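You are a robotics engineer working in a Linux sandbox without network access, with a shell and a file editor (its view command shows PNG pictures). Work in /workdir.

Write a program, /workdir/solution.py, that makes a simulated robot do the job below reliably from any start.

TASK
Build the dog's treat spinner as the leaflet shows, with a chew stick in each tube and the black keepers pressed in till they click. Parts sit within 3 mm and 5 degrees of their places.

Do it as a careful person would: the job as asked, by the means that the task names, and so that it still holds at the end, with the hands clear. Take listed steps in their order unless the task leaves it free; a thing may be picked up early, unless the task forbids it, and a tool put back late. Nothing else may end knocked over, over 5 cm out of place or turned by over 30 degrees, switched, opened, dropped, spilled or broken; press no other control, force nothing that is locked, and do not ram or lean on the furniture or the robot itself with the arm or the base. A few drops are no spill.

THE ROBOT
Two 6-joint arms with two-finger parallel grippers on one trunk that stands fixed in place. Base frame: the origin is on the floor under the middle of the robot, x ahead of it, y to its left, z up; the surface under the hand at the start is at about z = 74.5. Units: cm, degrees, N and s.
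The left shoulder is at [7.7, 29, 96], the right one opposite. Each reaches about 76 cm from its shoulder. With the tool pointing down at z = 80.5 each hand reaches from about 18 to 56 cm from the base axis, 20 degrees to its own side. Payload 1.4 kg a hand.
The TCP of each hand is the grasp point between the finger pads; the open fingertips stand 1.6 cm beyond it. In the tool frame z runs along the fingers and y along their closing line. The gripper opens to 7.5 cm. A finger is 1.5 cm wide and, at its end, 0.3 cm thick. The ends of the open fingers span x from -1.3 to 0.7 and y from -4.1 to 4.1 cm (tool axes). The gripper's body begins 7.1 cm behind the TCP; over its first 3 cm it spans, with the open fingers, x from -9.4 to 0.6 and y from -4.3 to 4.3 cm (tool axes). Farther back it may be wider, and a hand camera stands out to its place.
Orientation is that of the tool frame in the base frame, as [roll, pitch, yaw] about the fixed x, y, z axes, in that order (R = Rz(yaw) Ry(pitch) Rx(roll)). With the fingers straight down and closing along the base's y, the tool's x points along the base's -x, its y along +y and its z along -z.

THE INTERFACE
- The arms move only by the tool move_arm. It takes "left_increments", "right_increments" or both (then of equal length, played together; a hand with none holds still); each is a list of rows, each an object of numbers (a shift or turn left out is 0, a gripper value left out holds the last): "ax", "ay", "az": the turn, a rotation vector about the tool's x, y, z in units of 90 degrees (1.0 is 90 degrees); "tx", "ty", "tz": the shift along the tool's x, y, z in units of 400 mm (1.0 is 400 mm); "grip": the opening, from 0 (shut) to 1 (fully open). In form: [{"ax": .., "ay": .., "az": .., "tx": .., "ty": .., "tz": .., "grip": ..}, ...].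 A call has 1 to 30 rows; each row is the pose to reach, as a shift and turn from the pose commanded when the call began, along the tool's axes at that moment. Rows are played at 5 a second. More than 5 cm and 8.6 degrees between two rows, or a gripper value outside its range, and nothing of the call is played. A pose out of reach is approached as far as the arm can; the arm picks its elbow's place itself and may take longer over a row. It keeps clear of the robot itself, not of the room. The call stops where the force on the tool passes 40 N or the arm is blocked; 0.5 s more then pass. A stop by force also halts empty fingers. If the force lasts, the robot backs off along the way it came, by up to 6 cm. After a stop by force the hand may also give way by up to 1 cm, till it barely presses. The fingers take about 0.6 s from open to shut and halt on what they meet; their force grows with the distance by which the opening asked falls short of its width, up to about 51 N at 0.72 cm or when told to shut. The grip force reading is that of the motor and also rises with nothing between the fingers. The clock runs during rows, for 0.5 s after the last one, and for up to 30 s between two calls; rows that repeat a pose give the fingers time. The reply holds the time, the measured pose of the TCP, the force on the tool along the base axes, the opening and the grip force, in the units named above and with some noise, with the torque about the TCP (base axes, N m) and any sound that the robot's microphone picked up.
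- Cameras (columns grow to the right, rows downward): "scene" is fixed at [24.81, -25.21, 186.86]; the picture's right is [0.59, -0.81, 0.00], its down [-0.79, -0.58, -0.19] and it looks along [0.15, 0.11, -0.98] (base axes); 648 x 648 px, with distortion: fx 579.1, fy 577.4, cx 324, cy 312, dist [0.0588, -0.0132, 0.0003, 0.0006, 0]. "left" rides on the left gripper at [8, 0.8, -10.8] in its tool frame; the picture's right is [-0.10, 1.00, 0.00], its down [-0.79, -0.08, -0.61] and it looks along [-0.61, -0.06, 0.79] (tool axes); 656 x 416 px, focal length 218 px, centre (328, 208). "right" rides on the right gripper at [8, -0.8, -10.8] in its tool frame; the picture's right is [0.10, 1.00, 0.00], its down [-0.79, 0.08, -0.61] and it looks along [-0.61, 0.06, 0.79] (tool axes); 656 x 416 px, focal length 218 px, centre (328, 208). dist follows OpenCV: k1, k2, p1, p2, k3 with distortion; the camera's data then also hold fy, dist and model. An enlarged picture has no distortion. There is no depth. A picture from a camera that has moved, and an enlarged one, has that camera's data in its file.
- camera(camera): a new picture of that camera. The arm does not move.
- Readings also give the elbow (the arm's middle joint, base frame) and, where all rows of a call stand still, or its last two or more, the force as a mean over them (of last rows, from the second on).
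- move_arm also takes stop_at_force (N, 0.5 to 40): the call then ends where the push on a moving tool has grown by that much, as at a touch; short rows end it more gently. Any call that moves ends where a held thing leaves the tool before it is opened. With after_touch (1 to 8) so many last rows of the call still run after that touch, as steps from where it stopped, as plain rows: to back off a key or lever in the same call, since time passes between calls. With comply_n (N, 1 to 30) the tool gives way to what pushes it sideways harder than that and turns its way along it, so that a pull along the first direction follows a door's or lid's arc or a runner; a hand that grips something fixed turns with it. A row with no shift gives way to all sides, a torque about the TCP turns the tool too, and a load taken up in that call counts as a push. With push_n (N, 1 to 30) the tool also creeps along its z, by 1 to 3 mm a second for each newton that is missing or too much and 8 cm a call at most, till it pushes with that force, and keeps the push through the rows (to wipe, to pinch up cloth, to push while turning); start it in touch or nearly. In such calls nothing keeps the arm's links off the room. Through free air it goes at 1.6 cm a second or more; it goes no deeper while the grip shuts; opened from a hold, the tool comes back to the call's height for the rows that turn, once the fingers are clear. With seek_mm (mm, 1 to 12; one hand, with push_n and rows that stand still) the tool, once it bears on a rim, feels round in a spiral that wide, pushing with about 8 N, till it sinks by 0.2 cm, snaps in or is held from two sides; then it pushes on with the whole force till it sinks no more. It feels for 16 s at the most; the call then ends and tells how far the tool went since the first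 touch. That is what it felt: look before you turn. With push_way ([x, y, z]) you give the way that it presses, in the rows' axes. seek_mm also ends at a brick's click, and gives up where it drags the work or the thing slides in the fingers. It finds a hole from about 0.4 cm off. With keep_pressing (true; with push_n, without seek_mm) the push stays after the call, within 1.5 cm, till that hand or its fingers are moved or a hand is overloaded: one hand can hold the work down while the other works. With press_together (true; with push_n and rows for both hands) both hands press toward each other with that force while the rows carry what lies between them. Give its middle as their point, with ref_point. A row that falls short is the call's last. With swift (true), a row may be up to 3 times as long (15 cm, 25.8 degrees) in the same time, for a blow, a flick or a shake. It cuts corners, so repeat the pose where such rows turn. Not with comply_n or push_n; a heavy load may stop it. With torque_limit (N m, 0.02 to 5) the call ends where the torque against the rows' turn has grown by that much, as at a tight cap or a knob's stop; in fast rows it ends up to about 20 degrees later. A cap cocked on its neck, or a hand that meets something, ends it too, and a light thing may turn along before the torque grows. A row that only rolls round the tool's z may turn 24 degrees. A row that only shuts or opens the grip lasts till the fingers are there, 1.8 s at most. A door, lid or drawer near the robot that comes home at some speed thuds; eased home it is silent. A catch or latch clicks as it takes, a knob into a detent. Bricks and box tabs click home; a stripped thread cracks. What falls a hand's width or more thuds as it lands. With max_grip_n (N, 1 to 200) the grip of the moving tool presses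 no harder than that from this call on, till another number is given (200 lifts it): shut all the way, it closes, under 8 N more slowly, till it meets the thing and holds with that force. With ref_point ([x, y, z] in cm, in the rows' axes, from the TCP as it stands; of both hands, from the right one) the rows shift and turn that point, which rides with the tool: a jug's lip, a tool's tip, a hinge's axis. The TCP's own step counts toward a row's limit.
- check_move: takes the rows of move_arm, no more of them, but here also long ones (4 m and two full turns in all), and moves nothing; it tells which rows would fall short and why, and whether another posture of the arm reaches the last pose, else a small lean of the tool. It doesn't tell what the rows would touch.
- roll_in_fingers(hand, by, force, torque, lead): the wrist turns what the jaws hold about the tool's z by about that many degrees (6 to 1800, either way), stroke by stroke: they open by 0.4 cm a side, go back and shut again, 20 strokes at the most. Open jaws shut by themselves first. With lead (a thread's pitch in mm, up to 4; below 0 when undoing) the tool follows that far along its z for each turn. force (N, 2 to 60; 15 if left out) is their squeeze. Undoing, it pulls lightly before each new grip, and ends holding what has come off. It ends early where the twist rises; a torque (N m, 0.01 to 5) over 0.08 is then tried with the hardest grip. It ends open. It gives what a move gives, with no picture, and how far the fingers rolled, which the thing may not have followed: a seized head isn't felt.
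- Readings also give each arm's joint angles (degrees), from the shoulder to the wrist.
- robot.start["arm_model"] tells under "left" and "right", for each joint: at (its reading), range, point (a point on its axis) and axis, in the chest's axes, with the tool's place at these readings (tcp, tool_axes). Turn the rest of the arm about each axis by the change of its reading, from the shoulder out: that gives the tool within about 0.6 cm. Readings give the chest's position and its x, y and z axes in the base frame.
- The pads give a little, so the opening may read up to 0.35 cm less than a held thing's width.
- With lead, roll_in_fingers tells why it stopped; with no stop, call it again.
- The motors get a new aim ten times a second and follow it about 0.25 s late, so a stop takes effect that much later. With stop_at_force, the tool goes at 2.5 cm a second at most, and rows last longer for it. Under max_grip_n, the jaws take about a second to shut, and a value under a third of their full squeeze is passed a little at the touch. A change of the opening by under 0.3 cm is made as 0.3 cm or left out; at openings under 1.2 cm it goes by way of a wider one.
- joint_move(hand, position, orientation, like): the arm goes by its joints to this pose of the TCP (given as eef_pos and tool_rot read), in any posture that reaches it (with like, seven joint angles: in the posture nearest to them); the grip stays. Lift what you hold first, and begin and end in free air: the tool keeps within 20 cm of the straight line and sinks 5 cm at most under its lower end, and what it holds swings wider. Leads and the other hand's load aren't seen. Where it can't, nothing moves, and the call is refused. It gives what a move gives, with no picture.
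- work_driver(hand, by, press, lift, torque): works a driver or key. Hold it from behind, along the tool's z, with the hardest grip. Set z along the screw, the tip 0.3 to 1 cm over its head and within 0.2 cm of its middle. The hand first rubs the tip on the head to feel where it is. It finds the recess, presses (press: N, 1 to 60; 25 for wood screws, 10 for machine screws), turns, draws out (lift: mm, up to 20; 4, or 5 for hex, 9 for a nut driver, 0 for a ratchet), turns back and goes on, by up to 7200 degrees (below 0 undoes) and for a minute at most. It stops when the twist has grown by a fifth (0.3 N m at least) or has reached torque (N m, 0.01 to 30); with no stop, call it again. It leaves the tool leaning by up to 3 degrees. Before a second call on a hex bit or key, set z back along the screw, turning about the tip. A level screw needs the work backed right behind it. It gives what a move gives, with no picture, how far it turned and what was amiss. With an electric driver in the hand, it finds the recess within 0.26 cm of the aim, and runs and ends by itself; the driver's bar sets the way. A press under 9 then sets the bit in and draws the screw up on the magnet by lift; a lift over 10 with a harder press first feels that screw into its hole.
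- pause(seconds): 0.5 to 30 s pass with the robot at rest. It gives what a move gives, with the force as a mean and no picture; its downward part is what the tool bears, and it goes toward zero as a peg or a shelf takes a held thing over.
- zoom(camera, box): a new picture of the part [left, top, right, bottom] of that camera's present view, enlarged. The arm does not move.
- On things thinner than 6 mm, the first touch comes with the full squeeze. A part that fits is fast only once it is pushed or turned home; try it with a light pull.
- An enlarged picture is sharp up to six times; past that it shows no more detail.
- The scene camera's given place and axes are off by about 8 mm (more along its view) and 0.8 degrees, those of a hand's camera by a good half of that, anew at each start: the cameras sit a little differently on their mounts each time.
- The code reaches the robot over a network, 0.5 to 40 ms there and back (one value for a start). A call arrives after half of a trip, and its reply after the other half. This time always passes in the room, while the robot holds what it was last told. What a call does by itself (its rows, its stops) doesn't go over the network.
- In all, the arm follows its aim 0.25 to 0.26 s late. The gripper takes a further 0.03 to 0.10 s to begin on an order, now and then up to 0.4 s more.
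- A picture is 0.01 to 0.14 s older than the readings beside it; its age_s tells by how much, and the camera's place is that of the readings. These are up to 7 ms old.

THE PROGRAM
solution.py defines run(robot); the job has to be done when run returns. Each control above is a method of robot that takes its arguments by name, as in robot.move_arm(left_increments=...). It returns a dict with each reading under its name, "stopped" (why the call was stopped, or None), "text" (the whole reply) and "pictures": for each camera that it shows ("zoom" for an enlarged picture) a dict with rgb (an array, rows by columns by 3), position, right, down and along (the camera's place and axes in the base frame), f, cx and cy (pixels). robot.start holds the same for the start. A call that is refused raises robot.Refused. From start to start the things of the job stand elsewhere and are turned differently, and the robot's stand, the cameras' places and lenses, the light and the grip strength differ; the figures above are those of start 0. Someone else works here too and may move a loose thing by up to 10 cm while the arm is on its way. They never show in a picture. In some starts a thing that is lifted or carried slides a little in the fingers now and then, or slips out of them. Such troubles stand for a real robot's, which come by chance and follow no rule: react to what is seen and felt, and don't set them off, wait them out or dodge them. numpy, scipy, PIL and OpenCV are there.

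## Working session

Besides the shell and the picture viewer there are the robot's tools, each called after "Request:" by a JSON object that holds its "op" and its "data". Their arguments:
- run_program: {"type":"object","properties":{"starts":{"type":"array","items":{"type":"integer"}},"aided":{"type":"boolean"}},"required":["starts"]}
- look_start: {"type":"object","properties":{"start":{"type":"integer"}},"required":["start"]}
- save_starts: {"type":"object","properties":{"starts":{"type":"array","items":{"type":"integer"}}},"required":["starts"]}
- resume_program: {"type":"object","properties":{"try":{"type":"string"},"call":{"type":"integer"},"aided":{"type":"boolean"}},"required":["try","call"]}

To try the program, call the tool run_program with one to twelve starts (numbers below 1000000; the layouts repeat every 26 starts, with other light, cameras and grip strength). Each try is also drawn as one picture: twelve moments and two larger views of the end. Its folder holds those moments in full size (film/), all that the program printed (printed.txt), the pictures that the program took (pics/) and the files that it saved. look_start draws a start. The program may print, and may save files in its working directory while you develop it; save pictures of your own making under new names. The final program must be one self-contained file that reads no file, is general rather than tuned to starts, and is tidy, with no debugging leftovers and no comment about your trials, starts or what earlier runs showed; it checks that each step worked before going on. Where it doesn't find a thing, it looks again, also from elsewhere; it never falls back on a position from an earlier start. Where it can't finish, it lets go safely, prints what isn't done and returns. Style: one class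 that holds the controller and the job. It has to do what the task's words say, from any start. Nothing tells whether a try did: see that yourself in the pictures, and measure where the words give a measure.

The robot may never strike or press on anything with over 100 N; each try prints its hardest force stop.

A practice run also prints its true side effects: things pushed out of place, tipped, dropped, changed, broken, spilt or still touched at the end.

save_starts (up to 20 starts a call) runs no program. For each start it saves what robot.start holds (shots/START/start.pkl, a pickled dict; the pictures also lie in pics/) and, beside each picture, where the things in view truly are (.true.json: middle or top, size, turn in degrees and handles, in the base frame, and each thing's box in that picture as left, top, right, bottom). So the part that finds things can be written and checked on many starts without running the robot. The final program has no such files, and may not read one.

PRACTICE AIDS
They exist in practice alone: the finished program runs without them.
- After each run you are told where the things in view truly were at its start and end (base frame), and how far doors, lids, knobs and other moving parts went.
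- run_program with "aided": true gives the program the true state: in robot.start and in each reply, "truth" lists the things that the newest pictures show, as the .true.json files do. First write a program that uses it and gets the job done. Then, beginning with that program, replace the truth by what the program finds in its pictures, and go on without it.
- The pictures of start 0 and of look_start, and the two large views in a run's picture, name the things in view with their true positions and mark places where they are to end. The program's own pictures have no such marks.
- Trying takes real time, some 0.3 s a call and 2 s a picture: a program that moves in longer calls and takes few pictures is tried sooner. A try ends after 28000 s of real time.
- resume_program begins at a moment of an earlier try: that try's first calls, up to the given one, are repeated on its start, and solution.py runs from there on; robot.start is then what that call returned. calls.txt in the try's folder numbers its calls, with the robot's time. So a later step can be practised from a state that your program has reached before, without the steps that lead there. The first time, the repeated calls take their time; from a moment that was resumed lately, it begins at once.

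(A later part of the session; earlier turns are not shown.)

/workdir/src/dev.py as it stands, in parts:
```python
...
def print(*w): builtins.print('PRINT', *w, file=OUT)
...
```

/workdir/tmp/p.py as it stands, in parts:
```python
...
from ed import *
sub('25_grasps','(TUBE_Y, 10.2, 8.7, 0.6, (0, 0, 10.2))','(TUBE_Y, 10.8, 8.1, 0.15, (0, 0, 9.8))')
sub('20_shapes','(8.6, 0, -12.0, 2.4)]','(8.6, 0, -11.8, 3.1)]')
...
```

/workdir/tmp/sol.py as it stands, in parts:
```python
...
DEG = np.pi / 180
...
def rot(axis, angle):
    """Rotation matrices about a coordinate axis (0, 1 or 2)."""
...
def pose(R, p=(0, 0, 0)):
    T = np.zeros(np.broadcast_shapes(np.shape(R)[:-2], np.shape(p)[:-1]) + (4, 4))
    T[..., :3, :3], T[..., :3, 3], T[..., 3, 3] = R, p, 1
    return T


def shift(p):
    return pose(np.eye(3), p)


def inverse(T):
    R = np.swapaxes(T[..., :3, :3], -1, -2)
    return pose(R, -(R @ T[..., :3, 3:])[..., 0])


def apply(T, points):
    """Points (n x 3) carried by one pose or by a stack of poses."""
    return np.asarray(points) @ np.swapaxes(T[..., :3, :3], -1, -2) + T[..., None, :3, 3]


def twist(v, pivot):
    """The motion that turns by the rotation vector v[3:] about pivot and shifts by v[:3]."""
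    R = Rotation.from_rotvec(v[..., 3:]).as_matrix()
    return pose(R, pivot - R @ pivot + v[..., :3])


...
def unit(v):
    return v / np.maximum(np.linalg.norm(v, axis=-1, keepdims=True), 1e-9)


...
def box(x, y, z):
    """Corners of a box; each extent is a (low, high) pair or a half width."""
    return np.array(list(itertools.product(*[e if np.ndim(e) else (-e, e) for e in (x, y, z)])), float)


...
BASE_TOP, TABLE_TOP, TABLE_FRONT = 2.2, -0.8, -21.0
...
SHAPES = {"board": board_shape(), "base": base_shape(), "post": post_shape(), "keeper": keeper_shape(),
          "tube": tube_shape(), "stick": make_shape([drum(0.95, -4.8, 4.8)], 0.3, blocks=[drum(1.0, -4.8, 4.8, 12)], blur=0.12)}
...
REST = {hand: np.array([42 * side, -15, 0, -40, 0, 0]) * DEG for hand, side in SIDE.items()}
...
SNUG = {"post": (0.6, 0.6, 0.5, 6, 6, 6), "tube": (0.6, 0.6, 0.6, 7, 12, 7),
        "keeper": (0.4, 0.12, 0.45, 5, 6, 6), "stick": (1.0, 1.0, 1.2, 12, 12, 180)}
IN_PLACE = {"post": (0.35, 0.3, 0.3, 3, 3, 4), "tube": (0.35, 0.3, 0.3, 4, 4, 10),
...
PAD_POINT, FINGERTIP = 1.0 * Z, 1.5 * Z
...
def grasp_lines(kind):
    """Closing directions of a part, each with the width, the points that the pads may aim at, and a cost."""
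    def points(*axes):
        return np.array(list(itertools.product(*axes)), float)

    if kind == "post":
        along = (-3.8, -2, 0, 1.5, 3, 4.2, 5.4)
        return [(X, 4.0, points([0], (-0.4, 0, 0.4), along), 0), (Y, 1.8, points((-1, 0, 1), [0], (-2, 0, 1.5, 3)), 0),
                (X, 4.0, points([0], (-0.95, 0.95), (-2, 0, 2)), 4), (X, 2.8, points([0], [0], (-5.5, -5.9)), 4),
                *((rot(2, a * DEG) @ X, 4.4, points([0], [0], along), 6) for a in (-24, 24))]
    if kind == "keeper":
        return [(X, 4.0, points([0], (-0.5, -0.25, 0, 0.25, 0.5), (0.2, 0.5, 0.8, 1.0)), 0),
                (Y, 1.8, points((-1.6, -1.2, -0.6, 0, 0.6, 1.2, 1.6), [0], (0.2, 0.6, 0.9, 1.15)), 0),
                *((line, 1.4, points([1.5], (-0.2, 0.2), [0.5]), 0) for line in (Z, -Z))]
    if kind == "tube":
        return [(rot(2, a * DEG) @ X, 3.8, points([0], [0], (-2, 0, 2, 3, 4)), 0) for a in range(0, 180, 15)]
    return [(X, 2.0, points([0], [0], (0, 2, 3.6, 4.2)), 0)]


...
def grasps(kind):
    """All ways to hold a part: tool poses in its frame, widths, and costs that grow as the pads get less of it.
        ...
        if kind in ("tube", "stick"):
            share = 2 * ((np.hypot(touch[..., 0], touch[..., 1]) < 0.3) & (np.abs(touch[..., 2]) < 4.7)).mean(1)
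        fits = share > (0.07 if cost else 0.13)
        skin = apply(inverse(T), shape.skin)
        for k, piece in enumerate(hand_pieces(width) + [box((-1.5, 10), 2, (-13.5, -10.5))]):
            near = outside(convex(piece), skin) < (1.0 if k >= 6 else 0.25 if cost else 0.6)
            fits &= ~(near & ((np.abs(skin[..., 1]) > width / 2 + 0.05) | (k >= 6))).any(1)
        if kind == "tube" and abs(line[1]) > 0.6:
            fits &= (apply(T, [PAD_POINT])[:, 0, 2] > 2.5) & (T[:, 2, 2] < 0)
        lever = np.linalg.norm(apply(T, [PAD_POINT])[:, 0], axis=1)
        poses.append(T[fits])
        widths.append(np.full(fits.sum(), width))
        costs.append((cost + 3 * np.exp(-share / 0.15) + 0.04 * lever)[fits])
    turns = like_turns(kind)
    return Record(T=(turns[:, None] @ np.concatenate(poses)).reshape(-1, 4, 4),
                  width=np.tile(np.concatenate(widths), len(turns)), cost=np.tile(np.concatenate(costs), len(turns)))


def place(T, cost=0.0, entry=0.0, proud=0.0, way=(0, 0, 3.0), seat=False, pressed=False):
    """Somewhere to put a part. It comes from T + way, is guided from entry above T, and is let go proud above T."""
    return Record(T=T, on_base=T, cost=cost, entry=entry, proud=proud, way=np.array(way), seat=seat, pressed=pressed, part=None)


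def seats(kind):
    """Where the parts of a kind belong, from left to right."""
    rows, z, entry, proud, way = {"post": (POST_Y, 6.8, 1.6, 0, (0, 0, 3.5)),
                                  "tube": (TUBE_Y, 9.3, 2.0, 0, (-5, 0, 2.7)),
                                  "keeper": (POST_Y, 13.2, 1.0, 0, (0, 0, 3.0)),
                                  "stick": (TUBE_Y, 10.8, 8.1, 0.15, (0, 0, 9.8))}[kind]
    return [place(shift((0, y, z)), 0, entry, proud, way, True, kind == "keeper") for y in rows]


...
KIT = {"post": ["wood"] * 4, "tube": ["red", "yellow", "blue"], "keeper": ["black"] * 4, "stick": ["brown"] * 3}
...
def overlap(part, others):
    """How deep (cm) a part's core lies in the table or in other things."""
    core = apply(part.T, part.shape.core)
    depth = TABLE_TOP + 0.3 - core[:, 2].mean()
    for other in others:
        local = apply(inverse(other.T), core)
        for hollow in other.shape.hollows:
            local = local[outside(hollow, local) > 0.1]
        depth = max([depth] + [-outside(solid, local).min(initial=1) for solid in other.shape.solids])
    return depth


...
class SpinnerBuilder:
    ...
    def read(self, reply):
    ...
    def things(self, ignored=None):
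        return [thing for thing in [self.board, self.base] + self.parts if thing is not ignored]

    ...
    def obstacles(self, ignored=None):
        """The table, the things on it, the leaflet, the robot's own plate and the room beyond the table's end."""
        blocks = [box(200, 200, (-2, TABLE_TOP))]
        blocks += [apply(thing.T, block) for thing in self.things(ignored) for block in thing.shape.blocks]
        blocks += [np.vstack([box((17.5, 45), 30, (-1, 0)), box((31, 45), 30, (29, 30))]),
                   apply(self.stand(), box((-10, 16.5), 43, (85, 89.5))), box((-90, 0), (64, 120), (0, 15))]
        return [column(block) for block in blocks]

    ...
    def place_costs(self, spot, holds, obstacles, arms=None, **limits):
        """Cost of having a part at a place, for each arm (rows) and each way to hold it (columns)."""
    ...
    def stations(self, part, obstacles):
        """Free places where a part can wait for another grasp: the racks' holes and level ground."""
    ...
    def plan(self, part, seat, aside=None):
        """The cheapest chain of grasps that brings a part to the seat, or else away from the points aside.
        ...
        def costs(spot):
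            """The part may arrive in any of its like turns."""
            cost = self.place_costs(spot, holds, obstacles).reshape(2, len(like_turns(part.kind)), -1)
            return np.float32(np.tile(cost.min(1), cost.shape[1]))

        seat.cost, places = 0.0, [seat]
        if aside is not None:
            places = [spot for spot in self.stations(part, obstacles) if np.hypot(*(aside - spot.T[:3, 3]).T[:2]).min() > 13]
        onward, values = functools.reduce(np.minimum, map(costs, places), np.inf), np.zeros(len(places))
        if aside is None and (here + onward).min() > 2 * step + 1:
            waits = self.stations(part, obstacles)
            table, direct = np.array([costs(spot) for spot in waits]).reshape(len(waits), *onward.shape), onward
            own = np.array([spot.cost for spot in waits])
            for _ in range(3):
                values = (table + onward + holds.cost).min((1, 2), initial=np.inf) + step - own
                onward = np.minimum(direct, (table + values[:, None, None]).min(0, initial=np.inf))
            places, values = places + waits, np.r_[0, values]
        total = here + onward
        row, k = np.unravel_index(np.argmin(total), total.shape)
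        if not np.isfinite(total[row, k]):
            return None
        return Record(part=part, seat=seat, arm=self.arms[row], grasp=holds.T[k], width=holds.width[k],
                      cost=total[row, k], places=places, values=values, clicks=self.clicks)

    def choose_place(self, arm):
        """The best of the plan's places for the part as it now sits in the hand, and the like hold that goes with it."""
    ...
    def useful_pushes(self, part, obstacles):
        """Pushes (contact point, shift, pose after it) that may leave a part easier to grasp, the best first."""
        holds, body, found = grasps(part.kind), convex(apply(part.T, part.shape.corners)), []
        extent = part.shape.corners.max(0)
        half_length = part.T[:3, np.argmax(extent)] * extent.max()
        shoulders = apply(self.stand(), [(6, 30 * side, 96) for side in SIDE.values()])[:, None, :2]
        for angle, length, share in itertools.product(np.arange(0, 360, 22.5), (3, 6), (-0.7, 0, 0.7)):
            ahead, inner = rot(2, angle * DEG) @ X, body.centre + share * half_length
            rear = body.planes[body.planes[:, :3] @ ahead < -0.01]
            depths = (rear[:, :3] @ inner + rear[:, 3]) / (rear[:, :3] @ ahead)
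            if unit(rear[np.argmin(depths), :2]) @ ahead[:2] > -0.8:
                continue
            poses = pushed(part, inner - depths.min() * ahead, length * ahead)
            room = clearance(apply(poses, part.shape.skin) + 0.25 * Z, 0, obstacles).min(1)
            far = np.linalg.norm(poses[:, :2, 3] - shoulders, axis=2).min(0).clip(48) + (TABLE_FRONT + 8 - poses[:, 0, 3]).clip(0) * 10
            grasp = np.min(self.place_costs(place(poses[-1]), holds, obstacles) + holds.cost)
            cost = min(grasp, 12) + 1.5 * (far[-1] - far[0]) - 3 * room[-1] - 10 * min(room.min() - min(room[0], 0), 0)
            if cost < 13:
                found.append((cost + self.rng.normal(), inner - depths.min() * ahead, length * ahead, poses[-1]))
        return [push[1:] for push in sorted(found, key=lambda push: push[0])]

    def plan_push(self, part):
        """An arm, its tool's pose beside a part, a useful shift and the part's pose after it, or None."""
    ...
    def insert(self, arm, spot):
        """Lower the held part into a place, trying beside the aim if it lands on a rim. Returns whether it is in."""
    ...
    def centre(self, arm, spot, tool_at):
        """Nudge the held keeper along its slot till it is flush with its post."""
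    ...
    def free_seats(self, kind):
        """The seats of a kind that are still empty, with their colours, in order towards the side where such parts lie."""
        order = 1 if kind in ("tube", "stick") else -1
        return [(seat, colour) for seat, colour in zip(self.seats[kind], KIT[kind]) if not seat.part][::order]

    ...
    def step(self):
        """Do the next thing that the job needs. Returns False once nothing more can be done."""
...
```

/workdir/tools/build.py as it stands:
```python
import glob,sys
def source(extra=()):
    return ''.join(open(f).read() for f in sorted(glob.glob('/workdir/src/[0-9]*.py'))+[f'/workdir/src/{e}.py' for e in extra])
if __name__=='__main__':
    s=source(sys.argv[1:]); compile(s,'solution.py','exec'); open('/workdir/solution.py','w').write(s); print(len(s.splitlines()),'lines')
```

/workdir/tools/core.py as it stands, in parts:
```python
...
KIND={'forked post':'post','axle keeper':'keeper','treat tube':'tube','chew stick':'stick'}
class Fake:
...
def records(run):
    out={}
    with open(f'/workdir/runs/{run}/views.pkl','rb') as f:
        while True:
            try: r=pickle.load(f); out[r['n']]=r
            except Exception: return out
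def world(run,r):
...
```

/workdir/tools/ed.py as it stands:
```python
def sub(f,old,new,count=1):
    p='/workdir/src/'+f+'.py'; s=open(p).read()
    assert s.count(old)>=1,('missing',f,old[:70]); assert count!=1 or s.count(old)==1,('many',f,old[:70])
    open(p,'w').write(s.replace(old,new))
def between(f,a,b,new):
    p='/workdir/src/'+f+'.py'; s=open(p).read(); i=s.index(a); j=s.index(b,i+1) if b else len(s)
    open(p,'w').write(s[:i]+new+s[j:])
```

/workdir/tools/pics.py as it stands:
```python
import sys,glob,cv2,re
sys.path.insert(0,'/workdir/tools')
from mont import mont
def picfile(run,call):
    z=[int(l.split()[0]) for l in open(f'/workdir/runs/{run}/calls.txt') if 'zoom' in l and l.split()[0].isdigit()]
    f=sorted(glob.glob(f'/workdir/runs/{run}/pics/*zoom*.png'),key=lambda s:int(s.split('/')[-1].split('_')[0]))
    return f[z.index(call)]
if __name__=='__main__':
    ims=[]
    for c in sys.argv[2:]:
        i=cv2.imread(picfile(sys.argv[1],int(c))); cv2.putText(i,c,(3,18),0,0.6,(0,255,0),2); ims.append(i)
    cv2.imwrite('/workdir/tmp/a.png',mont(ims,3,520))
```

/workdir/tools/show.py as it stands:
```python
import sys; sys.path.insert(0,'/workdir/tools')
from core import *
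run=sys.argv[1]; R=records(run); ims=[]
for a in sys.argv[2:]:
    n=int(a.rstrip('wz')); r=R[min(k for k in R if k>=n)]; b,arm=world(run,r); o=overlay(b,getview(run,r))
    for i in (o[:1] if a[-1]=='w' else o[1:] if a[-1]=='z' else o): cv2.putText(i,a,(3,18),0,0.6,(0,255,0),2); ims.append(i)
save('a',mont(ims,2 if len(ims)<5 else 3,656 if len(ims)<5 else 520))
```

View /workdir/tmp/a.png

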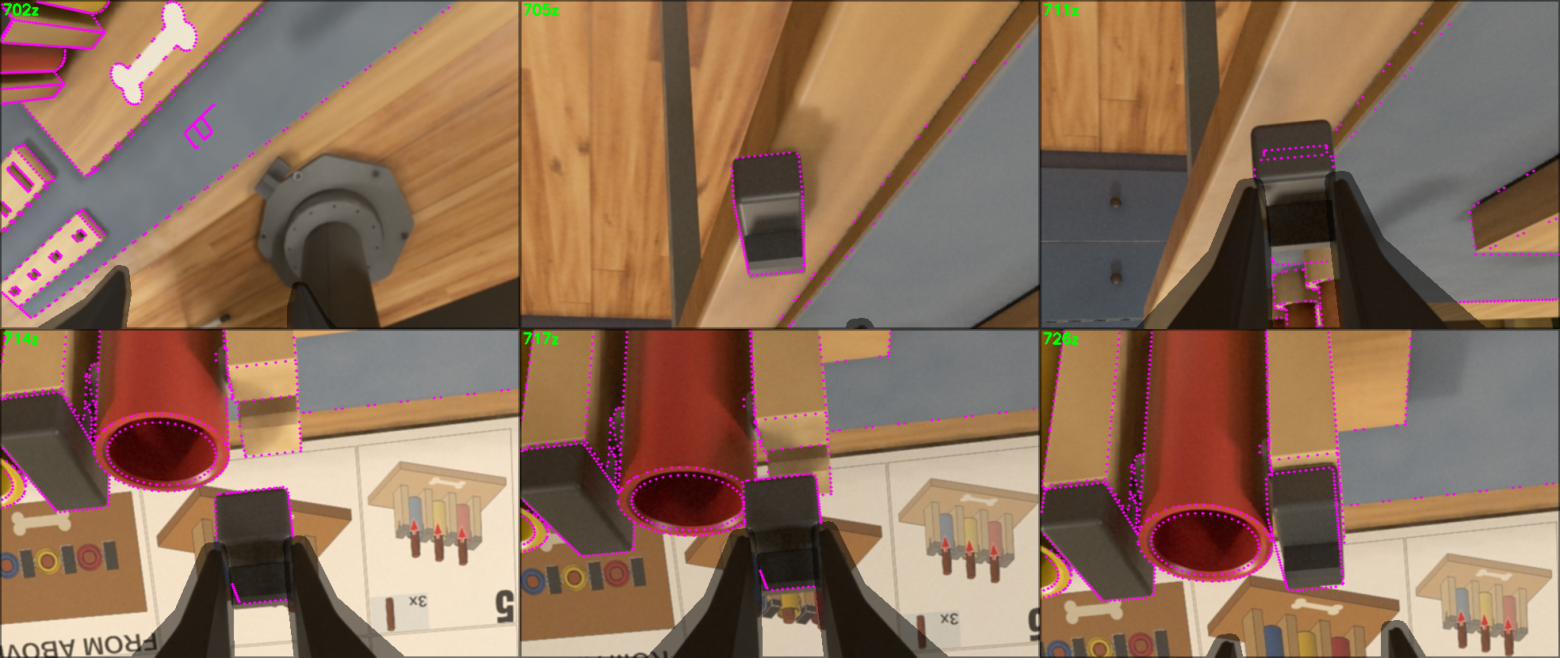

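```bash
cd /workdir && grep -E "DRAG|PRINT|^(33|416|432|447|584|602|630|647|671) (keeper|track)" runs/018_start7/log.txt | awk '$1=="PRINT" || $1<700' | tr -s ' ' | cut -c1-150 | head -60; grep -B3 -A6 DRAG runs/018_start9/log.txt runs/018_start6/log.txt -h | tr -s ' ' | cut -c1-150; python3 tools/show.py 018_start7 410z 432z 584z 602z 630z 671z
```

```text
33 keeper black 0.71 [ 2.4 18.2 0.8] 0.83 [ 2.44 18.27 0.81] [0.01 1. 0.02]
33 keeper black 0.71 [-16.8 40.2 0.8] 0.88 [-16.43 40. 0.97] [-0.01 -1. 0.02]
33 keeper black 0.69 [ 5.2 34.2 0.8] 0.25 [ 5.21 34.44 0.56] [-0.4 -0.21 0.89]
33 keeper black 0.68 [ 5.2 35. 0.8] 0.87 [ 5.02 34.88 0.96] [-0.01 1. -0.01]
33 keeper black 0.66 [-19.6 -0.2 0.8] 0.87 [-19.69 -0.08 0.34] [ 0.03 -0.01 -1. ]
PRINT Stopped: stopped in row 24 (left hand): the force on the tool passed its limit at 48 N (the readings are from after the stop); the commanded pos
PRINT Stopped: stopped in row 23 (left hand): the force on the tool passed its limit at 40 N (the readings are from after the stop); the commanded pos
PRINT Stopped: stopped in row 8 (left hand): the force on the tool passed its limit at 58 N (the readings are from after the stop); the commanded pose
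416 track keeper 0.9 [-0.01 -0.02 0.08 -1.23 0.61 -0.09]
416 DRAG keeper left [ 2.43 18.24 0.89] [-6.47 -2.68 0. ] [ 0.43 -0.25 -0.87] [[ 4.87 19.56 0.59]]
432 track keeper 0.02 [-0.07 0.09 -0.02 -0.06 -0.08 -3.18]
432 track keeper 0.92 [ 3.29 0.56 -0.07 1.15 0.4 -29.17]
432 DRAG keeper left [ 5.02 34.88 0.96] [-4.95 4.95 0. ] [ 0.5 -0. -0.87] [[ 7.9 32.82 0.65]]
447 track keeper 0.03 [-0.1 0.16 0.02 0.08 0.27 1.2 ]
447 track keeper 0.13 [ 0.11 0.97 0.78 7.89 1.17 -2.24]
PRINT The keeper is not where it was.
447 keeper black 0.67 [ 1.4 39.7 0.8] 0.65 [ 1.37 39.52 0.62] [-0.06 0.98 0.2 ]
447 keeper black 0.64 [ 1.4 38.9 0.8] 0.16 [ 1.49 39.06 0.48] [-0.56 -0.3 0.78]
447 keeper black 0.45 [-3.4 31.3 0.8] 0.0 [-3.77 31.24 0.36] [ 0.16 0.99 -0.02]
447 keeper black 0.45 [-3.4 37.7 0.8] 0.0 [-3.49 37.82 0.82] [-0.04 1. -0.07]
447 keeper black 0.44 [-3. 31.7 2.4] 0.07 [-3.16 31.71 2.19] [-0.58 0.27 0.77]
447 keeper black 0.42 [-3.4 25.7 0.8] 0.0 [-3.7 25.82 0.78] [-0.06 1. -0.02]
447 keeper black 0.42 [-4.2 38.5 2.4] 0.04 [-4.05 38.69 2.05] [-0.51 0.19 0.84]
447 keeper black 0.41 [ 1.8 37.7 1.6] 0.42 [ 1.64 38.34 1.54] [-0.98 0.05 0.18]
447 keeper black 0.4 [-3. 26.5 2.4] 0.06 [-3.21 26.58 1.84] [-0.59 0.21 0.78]
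447 keeper black 0.4 [-3.4 21.7 4. ] 0.26 [-3.62 20.75 2.54] [ 0.04 -0.22 0.97]
447 keeper black 0.38 [-0.6 40.1 0.8] 0.05 [-0.64 39.37 0.88] [-0.95 -0.21 -0.22]
447 keeper black 0.37 [-5. 31.7 0. ] 0.0 [-4.27 31.8 -0.22] [-0.55 -0.07 0.83]
447 keeper black 0.37 [-3. 39.7 0. ] 0.07 [-3.02 39.63 0.18] [-0.08 0.95 0.31]
584 track keeper 0.79 [-0.02 -0.02 -0.04 -0.44 -0.43 0.97]
584 DRAG keeper right [-19.7 -0.11 0.3 ] [7. 0. 0.] [ 0. 0. -1.] [[-22.09 -0.1 0.69]]
602 track keeper 0.0 [0. 0. 0. 0. 0. 0.]
602 track keeper 0.39 [-4.56 1.56 -0.14 -1.78 -0.55 -8.52]
PRINT The keeper is not where it was.
602 keeper black 0.8 [-18.1 0.3 0. ] 0.8 [-18.25 -0.14 0.3 ] [-0.05 -0.01 -1. ]
602 DRAG keeper right [-18.25 -0.14 0.3 ] [ 6.47 -2.68 0. ] [ 0. 0. -1.] [[-20.51 0.83 0.66]]
PRINT Stopped: stopped in row 13 (right hand): the force on the tool changed by as much as was asked; the commanded pose now lies on the row's line, a
630 track keeper 0.82 [-0. -0.03 0.01 0.72 -0.32 -0.16]
630 DRAG keeper right [-17.92 -1.03 0.36] [7. 0. 0.] [ 0. 0. -1.] [[-20.29 -1.03 0.75]]
PRINT Stopped: stopped in row 9 (right hand): the force on the tool passed its limit at 44 N (the readings are from after the stop); the commanded pos
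647 track keeper 0.78 [ 0.02 -0.5 0.01 -0.07 -0.11 -0.15]
647 DRAG keeper right [-17.91 -1.52 0.37] [ 6.47 -2.68 0. ] [ 0. 0. -1.] [[-20.16 -0.59 0.76]]
PRINT Stopped: stopped in row 14 (right hand): the force on the tool changed by as much as was asked; the commanded pose now lies on the row's line, a
671 track keeper 0.81 [-0.01 -0.02 0.03 1.03 0.52 -0. ]
671 DRAG keeper right [-17.93 -2.02 0.43] [7. 0. 0.] [ 0. 0. -1.] [[-20.3 -2.02 0.83]]
PRINT Stopped: stopped in row 9 (right hand): the force on the tool changed by as much as was asked; the commanded pose now lies on the row's line, as
686 DRAG keeper right [-17.91 -2.23 0.33] [6.47 2.68 0. ] [ 0. 0. -1.] [[-20.16 -3.17 0.72]]
PRINT The keeper is not where it was.
PRINT Stopped: stopped in row 3 (left hand): the arm was blocked; the commanded pose is now the measured one
PRINT Stopped: stopped in row 2 (left hand): the arm was blocked; the commanded pose is now the measured one
PRINT Stopped: stopped in row 3 (left hand): the arm was blocked; the commanded pose is now the measured one
PRINT The keeper is not where it was.
PRINT The keeper is not where it was.
PRINT Stopped: stopped in row 3 (left hand): the arm was blocked; the commanded pose is now the measured one
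PRINT The spinner is built.
368 keeper black 0.34 [-2.6 -4.3 13.6] 0.0 [-2.21 -4.37 12.5 ] [0.14 0.99 0.01]
368 keeper black 0.34 [-4.2 -6.7 17.6] 0.06 [-4.3 -6.67 16.96] [-0.99 0.05 -0.1 ]
368 keeper black 0.34 [ -3.8 -11.9 20. ] 0.09 [ -3.95 -12.46 20.62] [-1. 0.05 0.03]
368 DRAG tube right [-14.44 -7.24 4.84] [2.68 6.47 0. ] [ 0.25 0.43 -0.87] [[-15.79 -10.43 1.21]]
369 drive r 24 t704 [-16.1 -10.91 5.36] err [ 0.01 0.11 -0. 0.2 0.18 -0.1 ] F [ 0.7 -0.7 0.7]
370 drive r 7 t706 [-16.1 -11.03 2.55] err [ 0.07 0.05 0.04 0.08 -0.07 -0.03] F [-0.6 -1. 0. ]
371 drive r 15 t710 [-13.53 -4.72 2.63] err [-0.04 -0.11 0.12 0.2 0.28 0. ] F [-1.3 -2.7 3.2]
372 drive r 2 t711 [-13.73 -4.99 2.52] err [-0.09 -0.01 0.01 0.19 0.39 -0.09] F [ 2. -0.4 -1.9]
373 drive r 4 t712 [-13.51 -6.24 5.11] err [ 0.14 0.06 -0.11 -0.19 -0.23 -0.09] F [ 0.3 -0.5 -0.3]
374 drive r 6 t714 [-12.51 -7. 13.27] err [ 0.06 0.22 -0.08 0.29 -0.15 0.48] F [ 1.4 0.8 -0.1]
--
234 grip 5.99 6.01 0.1 F [2. 0.3 0.5]
235 drive l 4 t464 [ 3.25 30.2 6.15] err [-0.12 -0.02 -0.06 -0. -0.1 0. ] F [0. 0. 0.]
237 track keeper 0.93 [-0.06 -0.17 -0.12 0.92 0.11 0.61]
237 DRAG post left [-10.94 5.64 0.96] [0. 7. 0.] [ 0.13 -0.22 -0.97] [[-10.67 -2.1 0.68]]
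239 drive l 34 t486 [-10.68 -1.73 5.59] err [ 0.08 0.05 0.47 -0.32 -0.32 0.36] F [-1.7 1.7 0.7]
240 drive l 8 t489 [-10.76 -1.76 2.22] err [ 0.1 0. 0.1 -0.21 0.03 0.21] F [0.2 0. 0.3]
241 drive l 16 t492 [-10.87 4.68 2.17] err [-0.01 -0.55 0.05 -1.17 -0.07 0.02] F [ 2. -1.8 0.3]
242 drive l 2 t494 [-10.92 4.66 2.17] err [-0.06 -0.17 0.04 -0.73 -0.06 0.07] F [-2.7 1.8 1.9]
243 drive l 4 t495 [-10.94 4.74 4.91] err [-0.04 0.07 -0.25 0.27 -0.07 -0.04] F [ 0.2 0.1 -0.7]
244 drive l 5 t497 [-11.61 5.75 11.61] err [ 0.02 0.25 -0.29 0.14 -0.01 -0.12] F [-2.4 1.6 -0.6]
```

View /workdir/tmp/a.png

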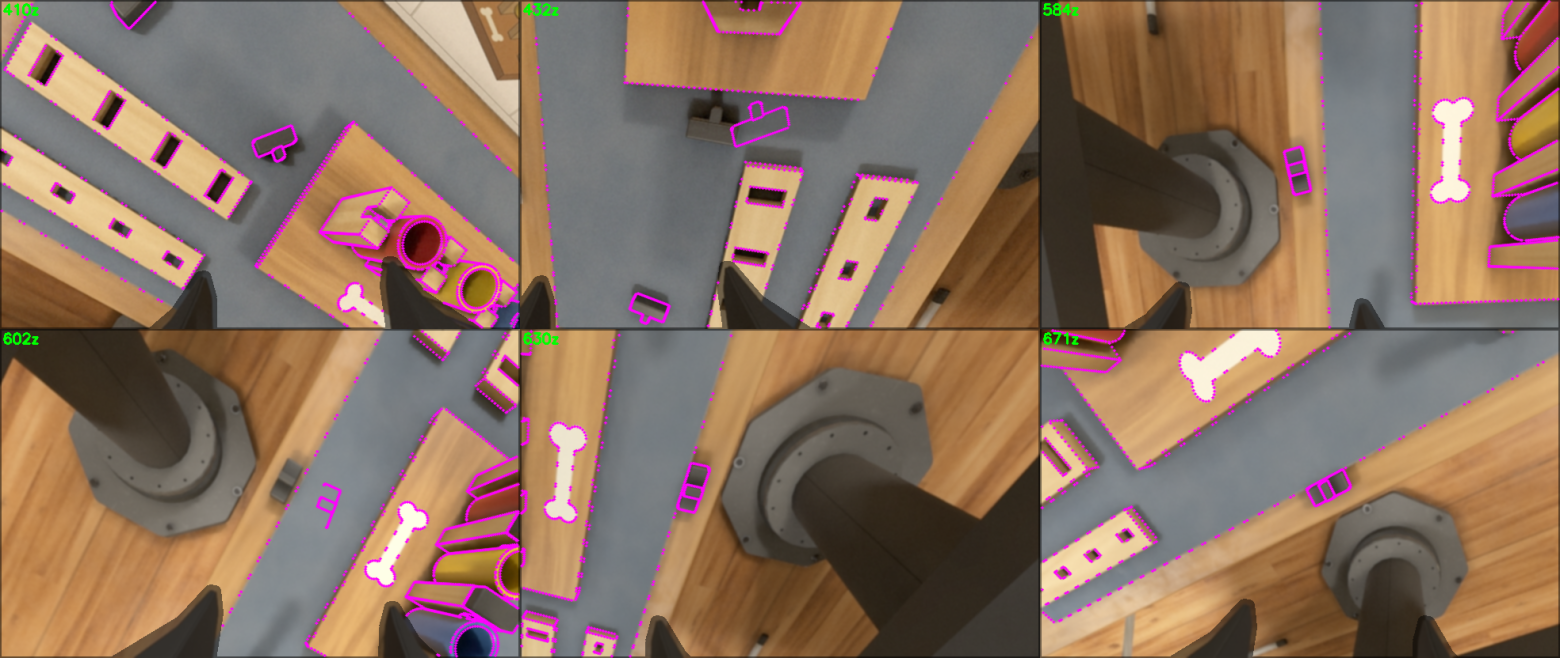

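```bash
cd /workdir && cat > tmp/why.py <<'E'
import sys,time; sys.path.insert(0,'/workdir/tools')
from core import *
np.set_printoptions(precision=2,suppress=True)
def why(b,kind):
    for seat,colour in b.free_seats(kind):
        for p in b.parts:
            if (p.kind,p.colour)==(kind,colour) and not p.seat:
                obs,holds=b.obstacles(p),grasps(kind)
                here=b.place_costs(place(p.T,way=(0,0,3.5)),holds,obs)
                free=b.place_costs(place(p.T,way=(0,0,3.5)),holds,obs[:2])
                end=b.place_costs(seat,holds,obs); st=b.stations(p,obs); t=time.time()
                pl=b.plan(p,seat)
                print(kind,'seat',seat.T[1,3].round(1),p.T[:3,3],p.T[:3,2],'here',np.isfinite(here).sum(1),'free',np.isfinite(free).sum(1),'end',np.isfinite(end).sum(1),len(st),'plan',pl and round(float(pl.cost),1),'%.1fs'%(time.time()-t))
    print(np.unique([s.T[:2,3].round() for s in st],axis=0).tolist())
if __name__=='__main__':
  for run,n,kind in [('018_start7',416,'keeper'),('018_start7',584,'keeper'),('018_start6',237,'post'),('018_start9',368,'tube')]:
    R=records(run); b,arm=world(run,R[n]); print(run,n); why(b,kind)
E
python3 tmp/why.py
```

```text
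018_start7 416
keeper seat -3.2 [ 2.44 18.27  0.81] [0.55 0.83 0.02] here [0 0] free [0 8] end [ 0 65] 124 plan None 0.0s
keeper seat -3.2 [ 5.02 34.88  0.96] [-0.2  -0.98 -0.01] here [0 0] free [0 0] end [ 0 65] 124 plan None 0.0s
keeper seat -3.2 [-19.69  -0.08   0.34] [-0.01  0.03 -1.  ] here [118 191] free [118 198] end [ 0 65] 124 plan None 2.5s
keeper seat 3.0 [ 2.44 18.27  0.81] [0.55 0.83 0.02] here [0 0] free [0 8] end [31  1] 124 plan None 0.0s
keeper seat 3.0 [ 5.02 34.88  0.96] [-0.2  -0.98 -0.01] here [0 0] free [0 0] end [31  1] 124 plan None 0.0s
keeper seat 3.0 [-19.69  -0.08   0.34] [-0.01  0.03 -1.  ] here [118 191] free [118 198] end [31  1] 124 plan None 2.3s
keeper seat 9.2 [ 2.44 18.27  0.81] [0.55 0.83 0.02] here [0 0] free [0 8] end [115   1] 124 plan None 0.0s
keeper seat 9.2 [ 5.02 34.88  0.96] [-0.2  -0.98 -0.01] here [0 0] free [0 0] end [115   1] 124 plan None 0.0s
keeper seat 9.2 [-19.69  -0.08   0.34] [-0.01  0.03 -1.  ] here [118 191] free [118 198] end [115   1] 124 plan None 2.2s
[[-14.0, -10.0], [-14.0, -1.0], [-14.0, 8.0], [-12.0, 21.0], [-12.0, 26.0], [-12.0, 32.0], [-12.0, 37.0], [-6.0, -39.0], [-6.0, -29.0], [-6.0, -19.0], [-5.0, 7.0], [2.0, -34.0], [2.0, -24.0], [4.0, 26.0]]
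018_start7 584
keeper seat 9.3 [-19.69  -0.08   0.34] [-0.01  0.03 -1.  ] here [116 192] free [116 198] end [115   1] 124 plan None 1.9s
[[-14.0, -10.0], [-14.0, -1.0], [-14.0, 8.0], [-12.0, 21.0], [-12.0, 26.0], [-12.0, 32.0], [-12.0, 37.0], [-6.0, -39.0], [-6.0, -29.0], [-6.0, -19.0], [2.0, -24.0], [4.0, 19.0], [4.0, 28.0], [4.0, 37.0]]
018_start6 237
post seat 9.2 [-10.94   5.64   0.96] [-0.08 -1.   -0.01] here [0 0] free [143  85] end [331  51] 83 plan None 0.1s
[[-14.0, -15.0], [-14.0, 3.0], [-14.0, 12.0], [-6.0, 10.0], [-4.0, -36.0], [-4.0, -20.0], [-4.0, 21.0], [-4.0, 26.0], [-4.0, 32.0], [-4.0, 37.0], [3.0, 10.0], [8.0, -21.0], [10.0, -37.0], [10.0, 20.0]]
018_start9 368
tube seat -0.0 [-14.28  -7.36   5.22] [-0.02  0.02 -1.  ] here [28 91] free [28 94] end [ 5 12] 105 plan None 0.8s
[[-14.0, -12.0], [-14.0, -3.0], [-14.0, 6.0], [-6.0, -39.0], [-6.0, -30.0], [-6.0, -19.0], [4.0, -19.0], [4.0, 19.0], [4.0, 28.0], [4.0, 37.0]]
```

```bash
cd /workdir && rm -rf runs/00[2-9]_* runs/01[0-4]_* && python3 - <<'E'
import sys; sys.path.insert(0,'tools')
from ed import *
sub('70_plan','box((-90, 0), (64, 120), (0, 15))','box((-100, 29), (57.5, 120), (0, 13.5))')
sub('70_plan',"the robot's own plate and the room beyond the table's end","the robot's own plate and the ironing board on the left")
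sub('35_spot','depth = TABLE_TOP + 0.3 - core[:, 2].mean()','depth = TABLE_TOP - core[:, 2].min()')
sub('25_grasps','"keeper": (0.4, 0.12, 0.45, 5, 6, 6)','"keeper": (0.4, 0.12, 0.65, 5, 6, 6)')
sub('25_grasps','''def seats(kind):''','''def askew(spot, part):
    """Ways to let a part go on one edge, tilted, so that it settles at a place on level ground."""
    angle, corners = (20 if part.kind == "keeper" else 12) * DEG, part.shape.corners
    poses = [spot.T @ pose(rot(axis, side * angle)) for axis in range(3) for side in (1, -1)
             if abs(spot.T[2, axis]) < 0.5 and not spot.entry]
    ground = apply(spot.T, corners)[:, 2].min()
    return [place(shift((ground - apply(T, corners)[:, 2].min()) * Z) @ T, spot.cost + 2, proud=spot.proud) for T in poses]


def seats(kind):''')
between('70_plan','        if aside is None and (here + onward).min() > 2 * step + 1:','        total = here + onward','''        if aside is None and (here + onward).min() > 2 * step + 1 and (waits := self.stations(part, obstacles)):
            direct, leaving = onward, np.array([costs(spot) - spot.cost for spot in waits])
            arrivals = [(k, spot, leaving[k] + spot.cost) for k, spot in enumerate(waits)]
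            for hops in range(6):
                if hops == 3 and (here + onward).min() > 6 * step:
                    arrivals += [(k, tilted, costs(tilted)) for k, spot in enumerate(waits) for tilted in askew(spot, part)]
                values = (leaving + onward + holds.cost).min((1, 2)) + step
                onward = functools.reduce(np.minimum, (cost + values[k] for k, _, cost in arrivals), direct)
            places, values = places + [spot for _, spot, _ in arrivals], np.r_[0, [values[k] for k, _, _ in arrivals]]
''')
sub('70_plan','''            cost = min(grasp, 12) + 1.5 * (far[-1] - far[0]) - 3 * room[-1] - 10 * min(room.min() - min(room[0], 0), 0)
            if cost < 13:''','''            cost = min(grasp, 12) + 1.5 * (far[-1] - far[0]) - 3 * room[-1] - 10 * min(room.min() - min(room[0], 0), 0)
            if cost < 13 and room.min() > min(room[0], 0) - 0.3:''')
E
cat > tools/plansim.py <<'E'
"""planner-level rehearsal on the 26 layouts"""
import sys,time; sys.path.insert(0,'/workdir/tools')
from core import *
np.set_printoptions(precision=1,suppress=True)
def true_parts(n,rng):
    c=np.r_[centre(n),75.3]; out=[]; cols=list(rng.permutation(KIT['tube']))
    for t in things(n):
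        if t['name'] not in KIND: continue
        kind=KIND[t['name']]; p=np.array(t['centre'])-c; tilt=t['tilt']; yaw=t.get('yaw') or 0
        if tilt<10 : R=rot(2,(yaw+90)*DEG if kind!='tube' else rng.uniform(0,6.3))
        elif tilt>170: R=rot(2,rng.uniform(0,6.3))@rot(0,np.pi)
        else: R=None
        out.append(Record(kind=kind,colour=cols.pop() if kind=='tube' else KIT[kind][0],shape=SHAPES[kind],T=pose(np.eye(3) if R is None else R,p),seat=None,done=False,checked=False,failed=[],lying=R is None))
    return out
class Sim(SpinnerBuilder):
    def __init__(s,n,seed):
        super().__init__(Fake(n)); s.state[:2]=centre(n); rng=np.random.default_rng(seed*100+n); s.log=[]
        P=true_parts(n,rng); s.parts=[p for p in P if not p.lying]
        for p in P:
            if p.lying:
                for _ in range(50):
                    p.T[:3,:3]=rot(2,rng.uniform(0,6.3))@(rot(0,90*DEG) if p.kind in('post','keeper') else rot(1,90*DEG))
                    if overlap(p,s.things())<-0.2: break
                s.parts.append(p)
        for a in s.arms: a.q=REST[a.name]
    def pick(s,plan):
        arm,part=plan.arm,plan.part; arm.held,arm.hold,arm.plan=part,inverse(plan.grasp),plan
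        spot,_=s.choose_place(arm); arm.held=None
        T=spot.T.copy(); tag=''
        k=np.argmax(np.abs(T[2,:3]))
        if abs(T[2,k])<0.99:
            v=np.cross(T[:3,k]*np.sign(T[2,k]),Z); T=twist(np.r_[0,0,0,unit(v)*np.arcsin(np.linalg.norm(v))],T[:3,3])@T
            T[2,3]+=apply(spot.T,part.shape.corners)[:,2].min()-apply(T,part.shape.corners)[:,2].min(); tag='~'
        part.T=T
        s.log.append(f'{part.kind[0]}{plan.cost:.0f}{tag}'+('.' if spot.seat else '>'))
        if spot.seat: part.seat,spot.part,part.done,part.checked=spot,part,True,True
    def search_around(s,m): pass
    def survey(s,x): pass
    def push(s,part):
        c=s.plan_push(part); s.log.append(f'[{"PUSH" if c else "STUCK"} {part.kind}{part.T[:3,3]}]')
        if c: part.T=c[3]
if __name__=='__main__':
    seed=int(sys.argv[1])
    for n in map(int,sys.argv[2:]):
        s=Sim(n,seed); t=time.time()
        for _ in range(120):
            if not s.step() or s.stalls>14: break
        print(n,centre(n),len(s.parts),'left',sum(not p.seat for p in s.parts),''.join(s.log).replace('.',' ',0),'%.0fs'%(time.time()-t),flush=True)
E
python3 tmp/why.py | grep plan; python3 -c "
import sys; sys.path.insert(0,'tools')
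from core import *
for t in things(7): print(t)
print([(k,len(grasps(k).T)) for k in KIT])"
```

```text
keeper seat -3.2 [ 2.44 18.27  0.81] [0.55 0.83 0.02] here [0 0] free [0 8] end [ 0 65] 124 plan None 0.0s
keeper seat -3.2 [ 5.02 34.88  0.96] [-0.2  -0.98 -0.01] here [0 0] free [0 0] end [ 0 65] 124 plan None 0.0s
keeper seat -3.2 [-19.69  -0.08   0.34] [-0.01  0.03 -1.  ] here [118 191] free [118 198] end [ 0 65] 124 plan 26.5 9.2s
keeper seat 3.0 [ 2.44 18.27  0.81] [0.55 0.83 0.02] here [0 0] free [0 8] end [31  1] 124 plan None 0.0s
keeper seat 3.0 [ 5.02 34.88  0.96] [-0.2  -0.98 -0.01] here [0 0] free [0 0] end [31  1] 124 plan None 0.0s
keeper seat 3.0 [-19.69  -0.08   0.34] [-0.01  0.03 -1.  ] here [118 191] free [118 198] end [31  1] 124 plan 26.5 9.4s
keeper seat 9.2 [ 2.44 18.27  0.81] [0.55 0.83 0.02] here [0 0] free [0 8] end [115   1] 124 plan None 0.0s
keeper seat 9.2 [ 5.02 34.88  0.96] [-0.2  -0.98 -0.01] here [0 0] free [0 0] end [115   1] 124 plan None 0.0s
keeper seat 9.2 [-19.69  -0.08   0.34] [-0.01  0.03 -1.  ] here [118 191] free [118 198] end [115   1] 124 plan 19.2 9.6s
keeper seat 9.3 [-19.69  -0.08   0.34] [-0.01  0.03 -1.  ] here [116 192] free [116 198] end [115   1] 124 plan 19.0 8.6s
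post seat 9.2 [-10.94   5.64   0.96] [-0.08 -1.   -0.01] here [0 0] free [143  85] end [331  51] 83 plan None 0.1s
tube seat -0.0 [-14.28  -7.36   5.22] [-0.02  0.02 -1.  ] here [28 91] free [28 94] end [ 5 12] 105 plan None 3.4s
{'name': 'axle keeper', 'centre': [60.7, 27.4, 76.2], 'size': [1.8, 4.0, 2.4], 'yaw': 80.0, 'tilt': 90, 'foot_top_z': [75.3, 77.1], 'box': [498, 256, 519, 273]}
{'name': 'axle keeper', 'centre': [39.3, 32.5, 76.2], 'size': [1.8, 4.0, 2.4], 'yaw': 165.0, 'tilt': 90, 'foot_top_z': [75.3, 77.1], 'box': [601, 180, 630, 200]}
{'name': 'axle keeper', 'centre': [36.0, -7.5, 75.7], 'size': [1.8, 4.0, 2.4], 'yaw': -169.0, 'tilt': 180, 'foot_top_z': [74.5, 76.9], 'box': [388, 134, 416, 151]}
{'name': 'axle keeper', 'centre': [58.1, 10.8, 76.2], 'size': [1.8, 4.0, 2.4], 'yaw': -126.0, 'tilt': 90, 'foot_top_z': [75.3, 77.1], 'box': [439, 244, 461, 260]}
{'name': 'chew stick', 'centre': [43.2, -28.5, 80.1], 'size': [2.0, 2.0, 9.6], 'yaw': -90.0, 'tilt': 0, 'foot_top_z': [75.3, 84.9], 'box': [253, 165, 272, 202]}
{'name': 'chew stick', 'centre': [43.2, -35.5, 80.1], 'size': [2.0, 2.0, 9.6], 'yaw': -90.0, 'tilt': 0, 'foot_top_z': [75.3, 84.9], 'box': [191, 159, 228, 198]}
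{'name': 'chew stick', 'centre': [43.2, -42.5, 80.1], 'size': [2.0, 2.0, 9.6], 'yaw': -90.0, 'tilt': 0, 'foot_top_z': [75.3, 84.9], 'box': [134, 154, 183, 192]}
{'name': 'forked post', 'centre': [42.9, 5.5, 76.2], 'size': [1.8, 4.0, 12.4], 'yaw': 31.0, 'tilt': 90, 'foot_top_z': [75.3, 77.1], 'box': [441, 159, 479, 221]}
{'name': 'forked post', 'centre': [37.7, 20.4, 76.0], 'size': [1.8, 4.0, 12.4], 'yaw': 0.0, 'tilt': 93, 'foot_top_z': [74.4, 77.6], 'box': [517, 152, 594, 196]}
{'name': 'forked post', 'centre': [43.6, 38.7, 76.5], 'size': [1.8, 4.0, 12.4], 'yaw': 52.0, 'tilt': 90, 'foot_top_z': [74.5, 78.5], 'box': [577, 189, 656, 238]}
{'name': 'forked post', 'centre': [57.3, 17.6, 81.5], 'size': [1.8, 4.0, 12.4], 'yaw': 156.0, 'tilt': 0, 'foot_top_z': [75.3, 87.7], 'box': [471, 245, 525, 306]}
{'name': 'ironing board', 'centre': [20.0, 70.0, 43.9], 'size': [125.1, 38.0, 88.1], 'yaw': 0.0, 'tilt': 0, 'foot_top_z': [-0.2, 88.0], 'handles': [[20.0, 51.4, 86.5]], 'box': [464, 0, 656, 366]}
{'name': 'tea towel', 'centre': [30.0, 70.2, 88.2], 'corners': [[46.6, 58.4, 88.0], [46.4, 81.2, 88.1], [13.3, 81.5, 88.0], [13.8, 58.4, 88.0]], 'top_z': 89.6, 'own_corners': [[13.3, 81.5, 88.0], [13.5, 81.1, 88.2], [14.2, 81.2, 88.3], [14.6, 81.2, 88.6]], 'lies_open': 0.27}
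{'name': 'treat tube', 'centre': [60.8, -46.2, 80.0], 'size': [6.0, 3.8, 9.5], 'yaw': 67.0, 'tilt': 0, 'foot_top_z': [75.3, 84.8], 'box': [145, 224, 194, 270]}
{'name': 'treat tube', 'centre': [40.4, -18.8, 80.0], 'size': [6.0, 3.8, 9.5], 'yaw': 10.0, 'tilt': 0, 'foot_top_z': [75.3, 84.8], 'box': [312, 148, 341, 201]}
{'name': 'treat tube', 'centre': [52.0, -51.5, 79.2], 'size': [6.0, 3.8, 9.5], 'yaw': -112.0, 'tilt': 0, 'foot_top_z': [74.5, 84.0], 'box': [90, 185, 157, 233]}
[('post', 3018), ('tube', 1700), ('keeper', 7018), ('stick', 5856)]
```

```bash
cd /workdir && cat > tmp/why2.py <<'E'
import sys,time; sys.path.insert(0,'/workdir/tools')
from core import *
np.set_printoptions(precision=1,suppress=True,linewidth=200)
run,n,kind='018_start9',368,'tube'
R=records(run); b,arm=world(run,R[n]); seat,colour=b.free_seats(kind)[0]
p=[p for p in b.parts if p.colour==colour][0]; obs,holds=b.obstacles(p),grasps(kind)
ang=np.degrees(np.arctan2(holds.T[:,2,0],-holds.T[:,2,2])).round(); zz=apply(holds.T,[PAD_POINT])[:,0,2].round()
def show(name,c):
    ok=np.isfinite(c).any(0); print(name,{int(z):sorted(set(ang[ok&(zz==z)].astype(int).tolist())) for z in sorted(set(zz[ok]))})
show('all',np.zeros((2,len(zz))))
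show('here',b.place_costs(place(p.T,way=(0,0,3.5)),holds,obs)); show('end',b.place_costs(seat,holds,obs))
st=b.stations(p,obs)
show('stand',np.min([b.place_costs(s,holds,obs) for s in st if s.T[2,2]>.9],0))
show('lie',np.min([b.place_costs(s,holds,obs) for s in st if s.T[2,2]<.9],0))
show('lie~',np.min([b.place_costs(a,holds,obs) for s in st if s.T[2,2]<.9 for a in askew(s,p)],0))
E
python3 tmp/why2.py
```

```text
all {-2: [-170, -160, -150, -140, -130, -120, -110, -100, -90, -80, -70, -60, -50, 40, 50, 60, 70, 80, 90, 100, 110, 120, 130, 140, 150, 160, 170, 180], 0: [-170, -160, -150, -140, -130, -120, -110, -100, -90, -80, -70, -60, -50, -40, -30, -20, -10, 0, 10, 20, 30, 40, 50, 60, 70, 80, 90, 100, 110, 120, 130, 140, 150, 160, 170, 180], 2: [-140, -130, -120, -110, -100, -90, -80, -70, -60, -50, -40, -30, -20, -10, 0, 10, 20, 30, 40, 50, 60, 70, 80, 90, 100, 110, 120, 130], 3: [-150, -140, -130, -120, -110, -100, -90, -80, -70, -60, -50, -40, -30, -20, -10, 0, 10, 20, 30, 40, 50, 60, 70, 80, 90, 100, 110, 120], 4: [-140, -130, -120, -110, -100, -90, -80, -70, -60, -50, -40, -30, -20, -10, 0, 10, 20, 30, 40, 50, 60, 70, 80, 90, 100, 110, 120]}
here {-2: [-170, -150, -140, -130, -120, 110, 120, 130, 140, 150, 160, 170, 180], 0: [-170, -150, -140, -130, -120, 120, 130, 140, 150, 160, 170, 180], 2: [-140, -130, 120, 130], 3: [-140], 4: [-140]}
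end {2: [-30], 3: [-50, -40], 4: [-70, -60, -50, -40, -30]}
stand {-2: [-50, 40], 0: [-60, -50, -40, -30, -20, -10, 0, 10, 20, 30, 40, 50, 60], 2: [-70, -60, -50, -40, -30, -20, -10, 0, 10, 20, 30, 40, 50, 60, 70], 3: [-70, -60, -50, -40, -30, -20, -10, 0, 10, 20, 30, 40, 50, 60, 70, 80], 4: [-80, -70, -60, -50, -40, -30, -20, -10, 0, 10, 20, 30, 40, 50, 60, 70, 80]}
lie {4: [-80, -70, -60, -50, 40, 50, 60, 70]}
lie~ {3: [-70, -60], 4: [-80, -70, -60, -50, -40, -30, 20, 30, 40, 50, 60, 70]}
```

```bash
cd /workdir && python3 - <<'E'
import sys; sys.path.insert(0,'tools')
from ed import *
sub('25_grasps','''            fits &= (apply(T, [PAD_POINT])[:, 0, 2] > 2.5) & (T[:, 2, 2] < 0)
''','''            along = apply(T, [PAD_POINT])[:, 0, 2]
            fits &= np.where(T[:, 2, 2] < 0, along > 2.5, (along < -1) & (T[:, 2, 2] > 0.3))
''')
sub('25_grasps','points([0], [0], (-2, 0, 2, 3, 4))','points([0], [0], (-3.7, -2, 0, 2, 3, 4))')
s=open('tools/plansim.py').read()
i=s.index("        if tilt<10 :"); j=s.index("    return out")
s=s[:i]+'''        flip=np.pi*rng.integers(2)
        if tilt<10 or tilt>170: R=rot(2,(yaw+90*(kind!='tube' or 1))*DEG)@rot(0,np.pi*(tilt>90))
        else:
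            h=np.ptp(t['foot_top_z']); edge=kind=='tube' or h>3.9
            R=rot(2,yaw*DEG+flip)@rot(1,tilt*DEG)@rot(2,0 if edge else 90*DEG)
        out.append(Record(kind=kind,colour=cols.pop() if kind=='tube' else KIT[kind][0],shape=SHAPES[kind],T=pose(R,p),seat=None,done=False,checked=False,failed=[],lying=False))
'''+s[j:]
open('tools/plansim.py','w').write(s)
E
python3 tmp/why2.py | tail -2; python3 tmp/why.py | tail -2; (timeout 560 python3 tools/plansim.py 0 0 1 2 3 4 5 6 7 8 9 10 11 12 > tmp/ps1.txt 2>&1 &  timeout 560 python3 tools/plansim.py 0 13 14 15 16 17 18 19 20 21 22 23 24 25 > tmp/ps2.txt 2>&1; wait); cat tmp/ps1.txt tmp/ps2.txt
```

```text
lie {-4: [-140, -130, -120, -110, 110, 120, 130], -2: [-140, -130, -120, -110, 110, 120, 130], 4: [-80, -70, -60, -50, 40, 50, 60, 70]}
lie~ {-4: [-160, -150, -140, -130, -120, -110, 110, 120, 130, 140, 150], -2: [-160, -150, -140, -130, -120, -110, 110, 120, 130, 140, 150], 3: [-70, -60], 4: [-80, -70, -60, -50, -40, -30, 20, 30, 40, 50, 60, 70]}
tube seat -0.0 [-14.28  -7.36   5.22] [-0.02  0.02 -1.  ] here [109 333] free [113 374] end [ 5 12] 105 plan 15.2 1.5s
[[-14.0, -12.0], [-14.0, -3.0], [-14.0, 6.0], [-6.0, -39.0], [-6.0, -30.0], [-6.0, -19.0], [4.0, -19.0], [4.0, 19.0], [4.0, 28.0], [4.0, 37.0]]
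Still running in the background as job /tmp/bash_jobs.1000/436885e249b3 (pid 13347).
```

```bash
cd /workdir && cat tmp/ps1.txt tmp/ps2.txt
```

```text
0 [50.7 -7.5] 14 left 0 p7.p20>p16>p7.p15>p10>p4.[PUSH post[-16.4  27.5   1.4]]p25.t5.t9>t4.t4.k6.k21>k17>k6.k15>k8.k12>k8.s6.s5.s6. 209s
1 [50.7  2.5] 14 left 0 p5.p9.p9>p5.p9>p4.t9>t4.t5.t4.k11>k6.k18>k14.k16>k11.k12>k7.s7.s11.s5. 119s
13 [50.7 -7.5] 14 left 0 p5.p16>p8.p15>p10>p4.[PUSH post[-8.4 26.6  0.9]]p10>p5.t5.t4.t4.k11>k7.k18>k11>k6.k19>k14>k7.[PUSH keeper[-19.3  22.2   0.4]][PUSH keeper[-18.2  19.4   0.4]]k16~>k8.s6.s5.s6. 251s
14 [50.7 -7.5] 14 left 0 p9>p4.p18>p7.p14>p10>p4.p9>p5.t5.t9>t4.t4.k11>k7.k17>k11>k6.k19>k14>k7.[PUSH keeper[ 0.3 35.   0.9]]k8.s6.s5.s6. 99s
15 [50.7 -7.5] 14 left 0 p4.p8.p10>p4.p5.t9>t5.t4.t4.k7.k21>k17>k6.k15>k7.k8.s6.s5.s6. 77s
16 [50.7 -2.5] 14 left 0 p9>p4.p10>p4.p10>p6.p9>p5.t6.t5.t14>t9>t4.k11>k7.k15>k9.k17>k13.k13>k7.s11.s6.s6. 110s
```

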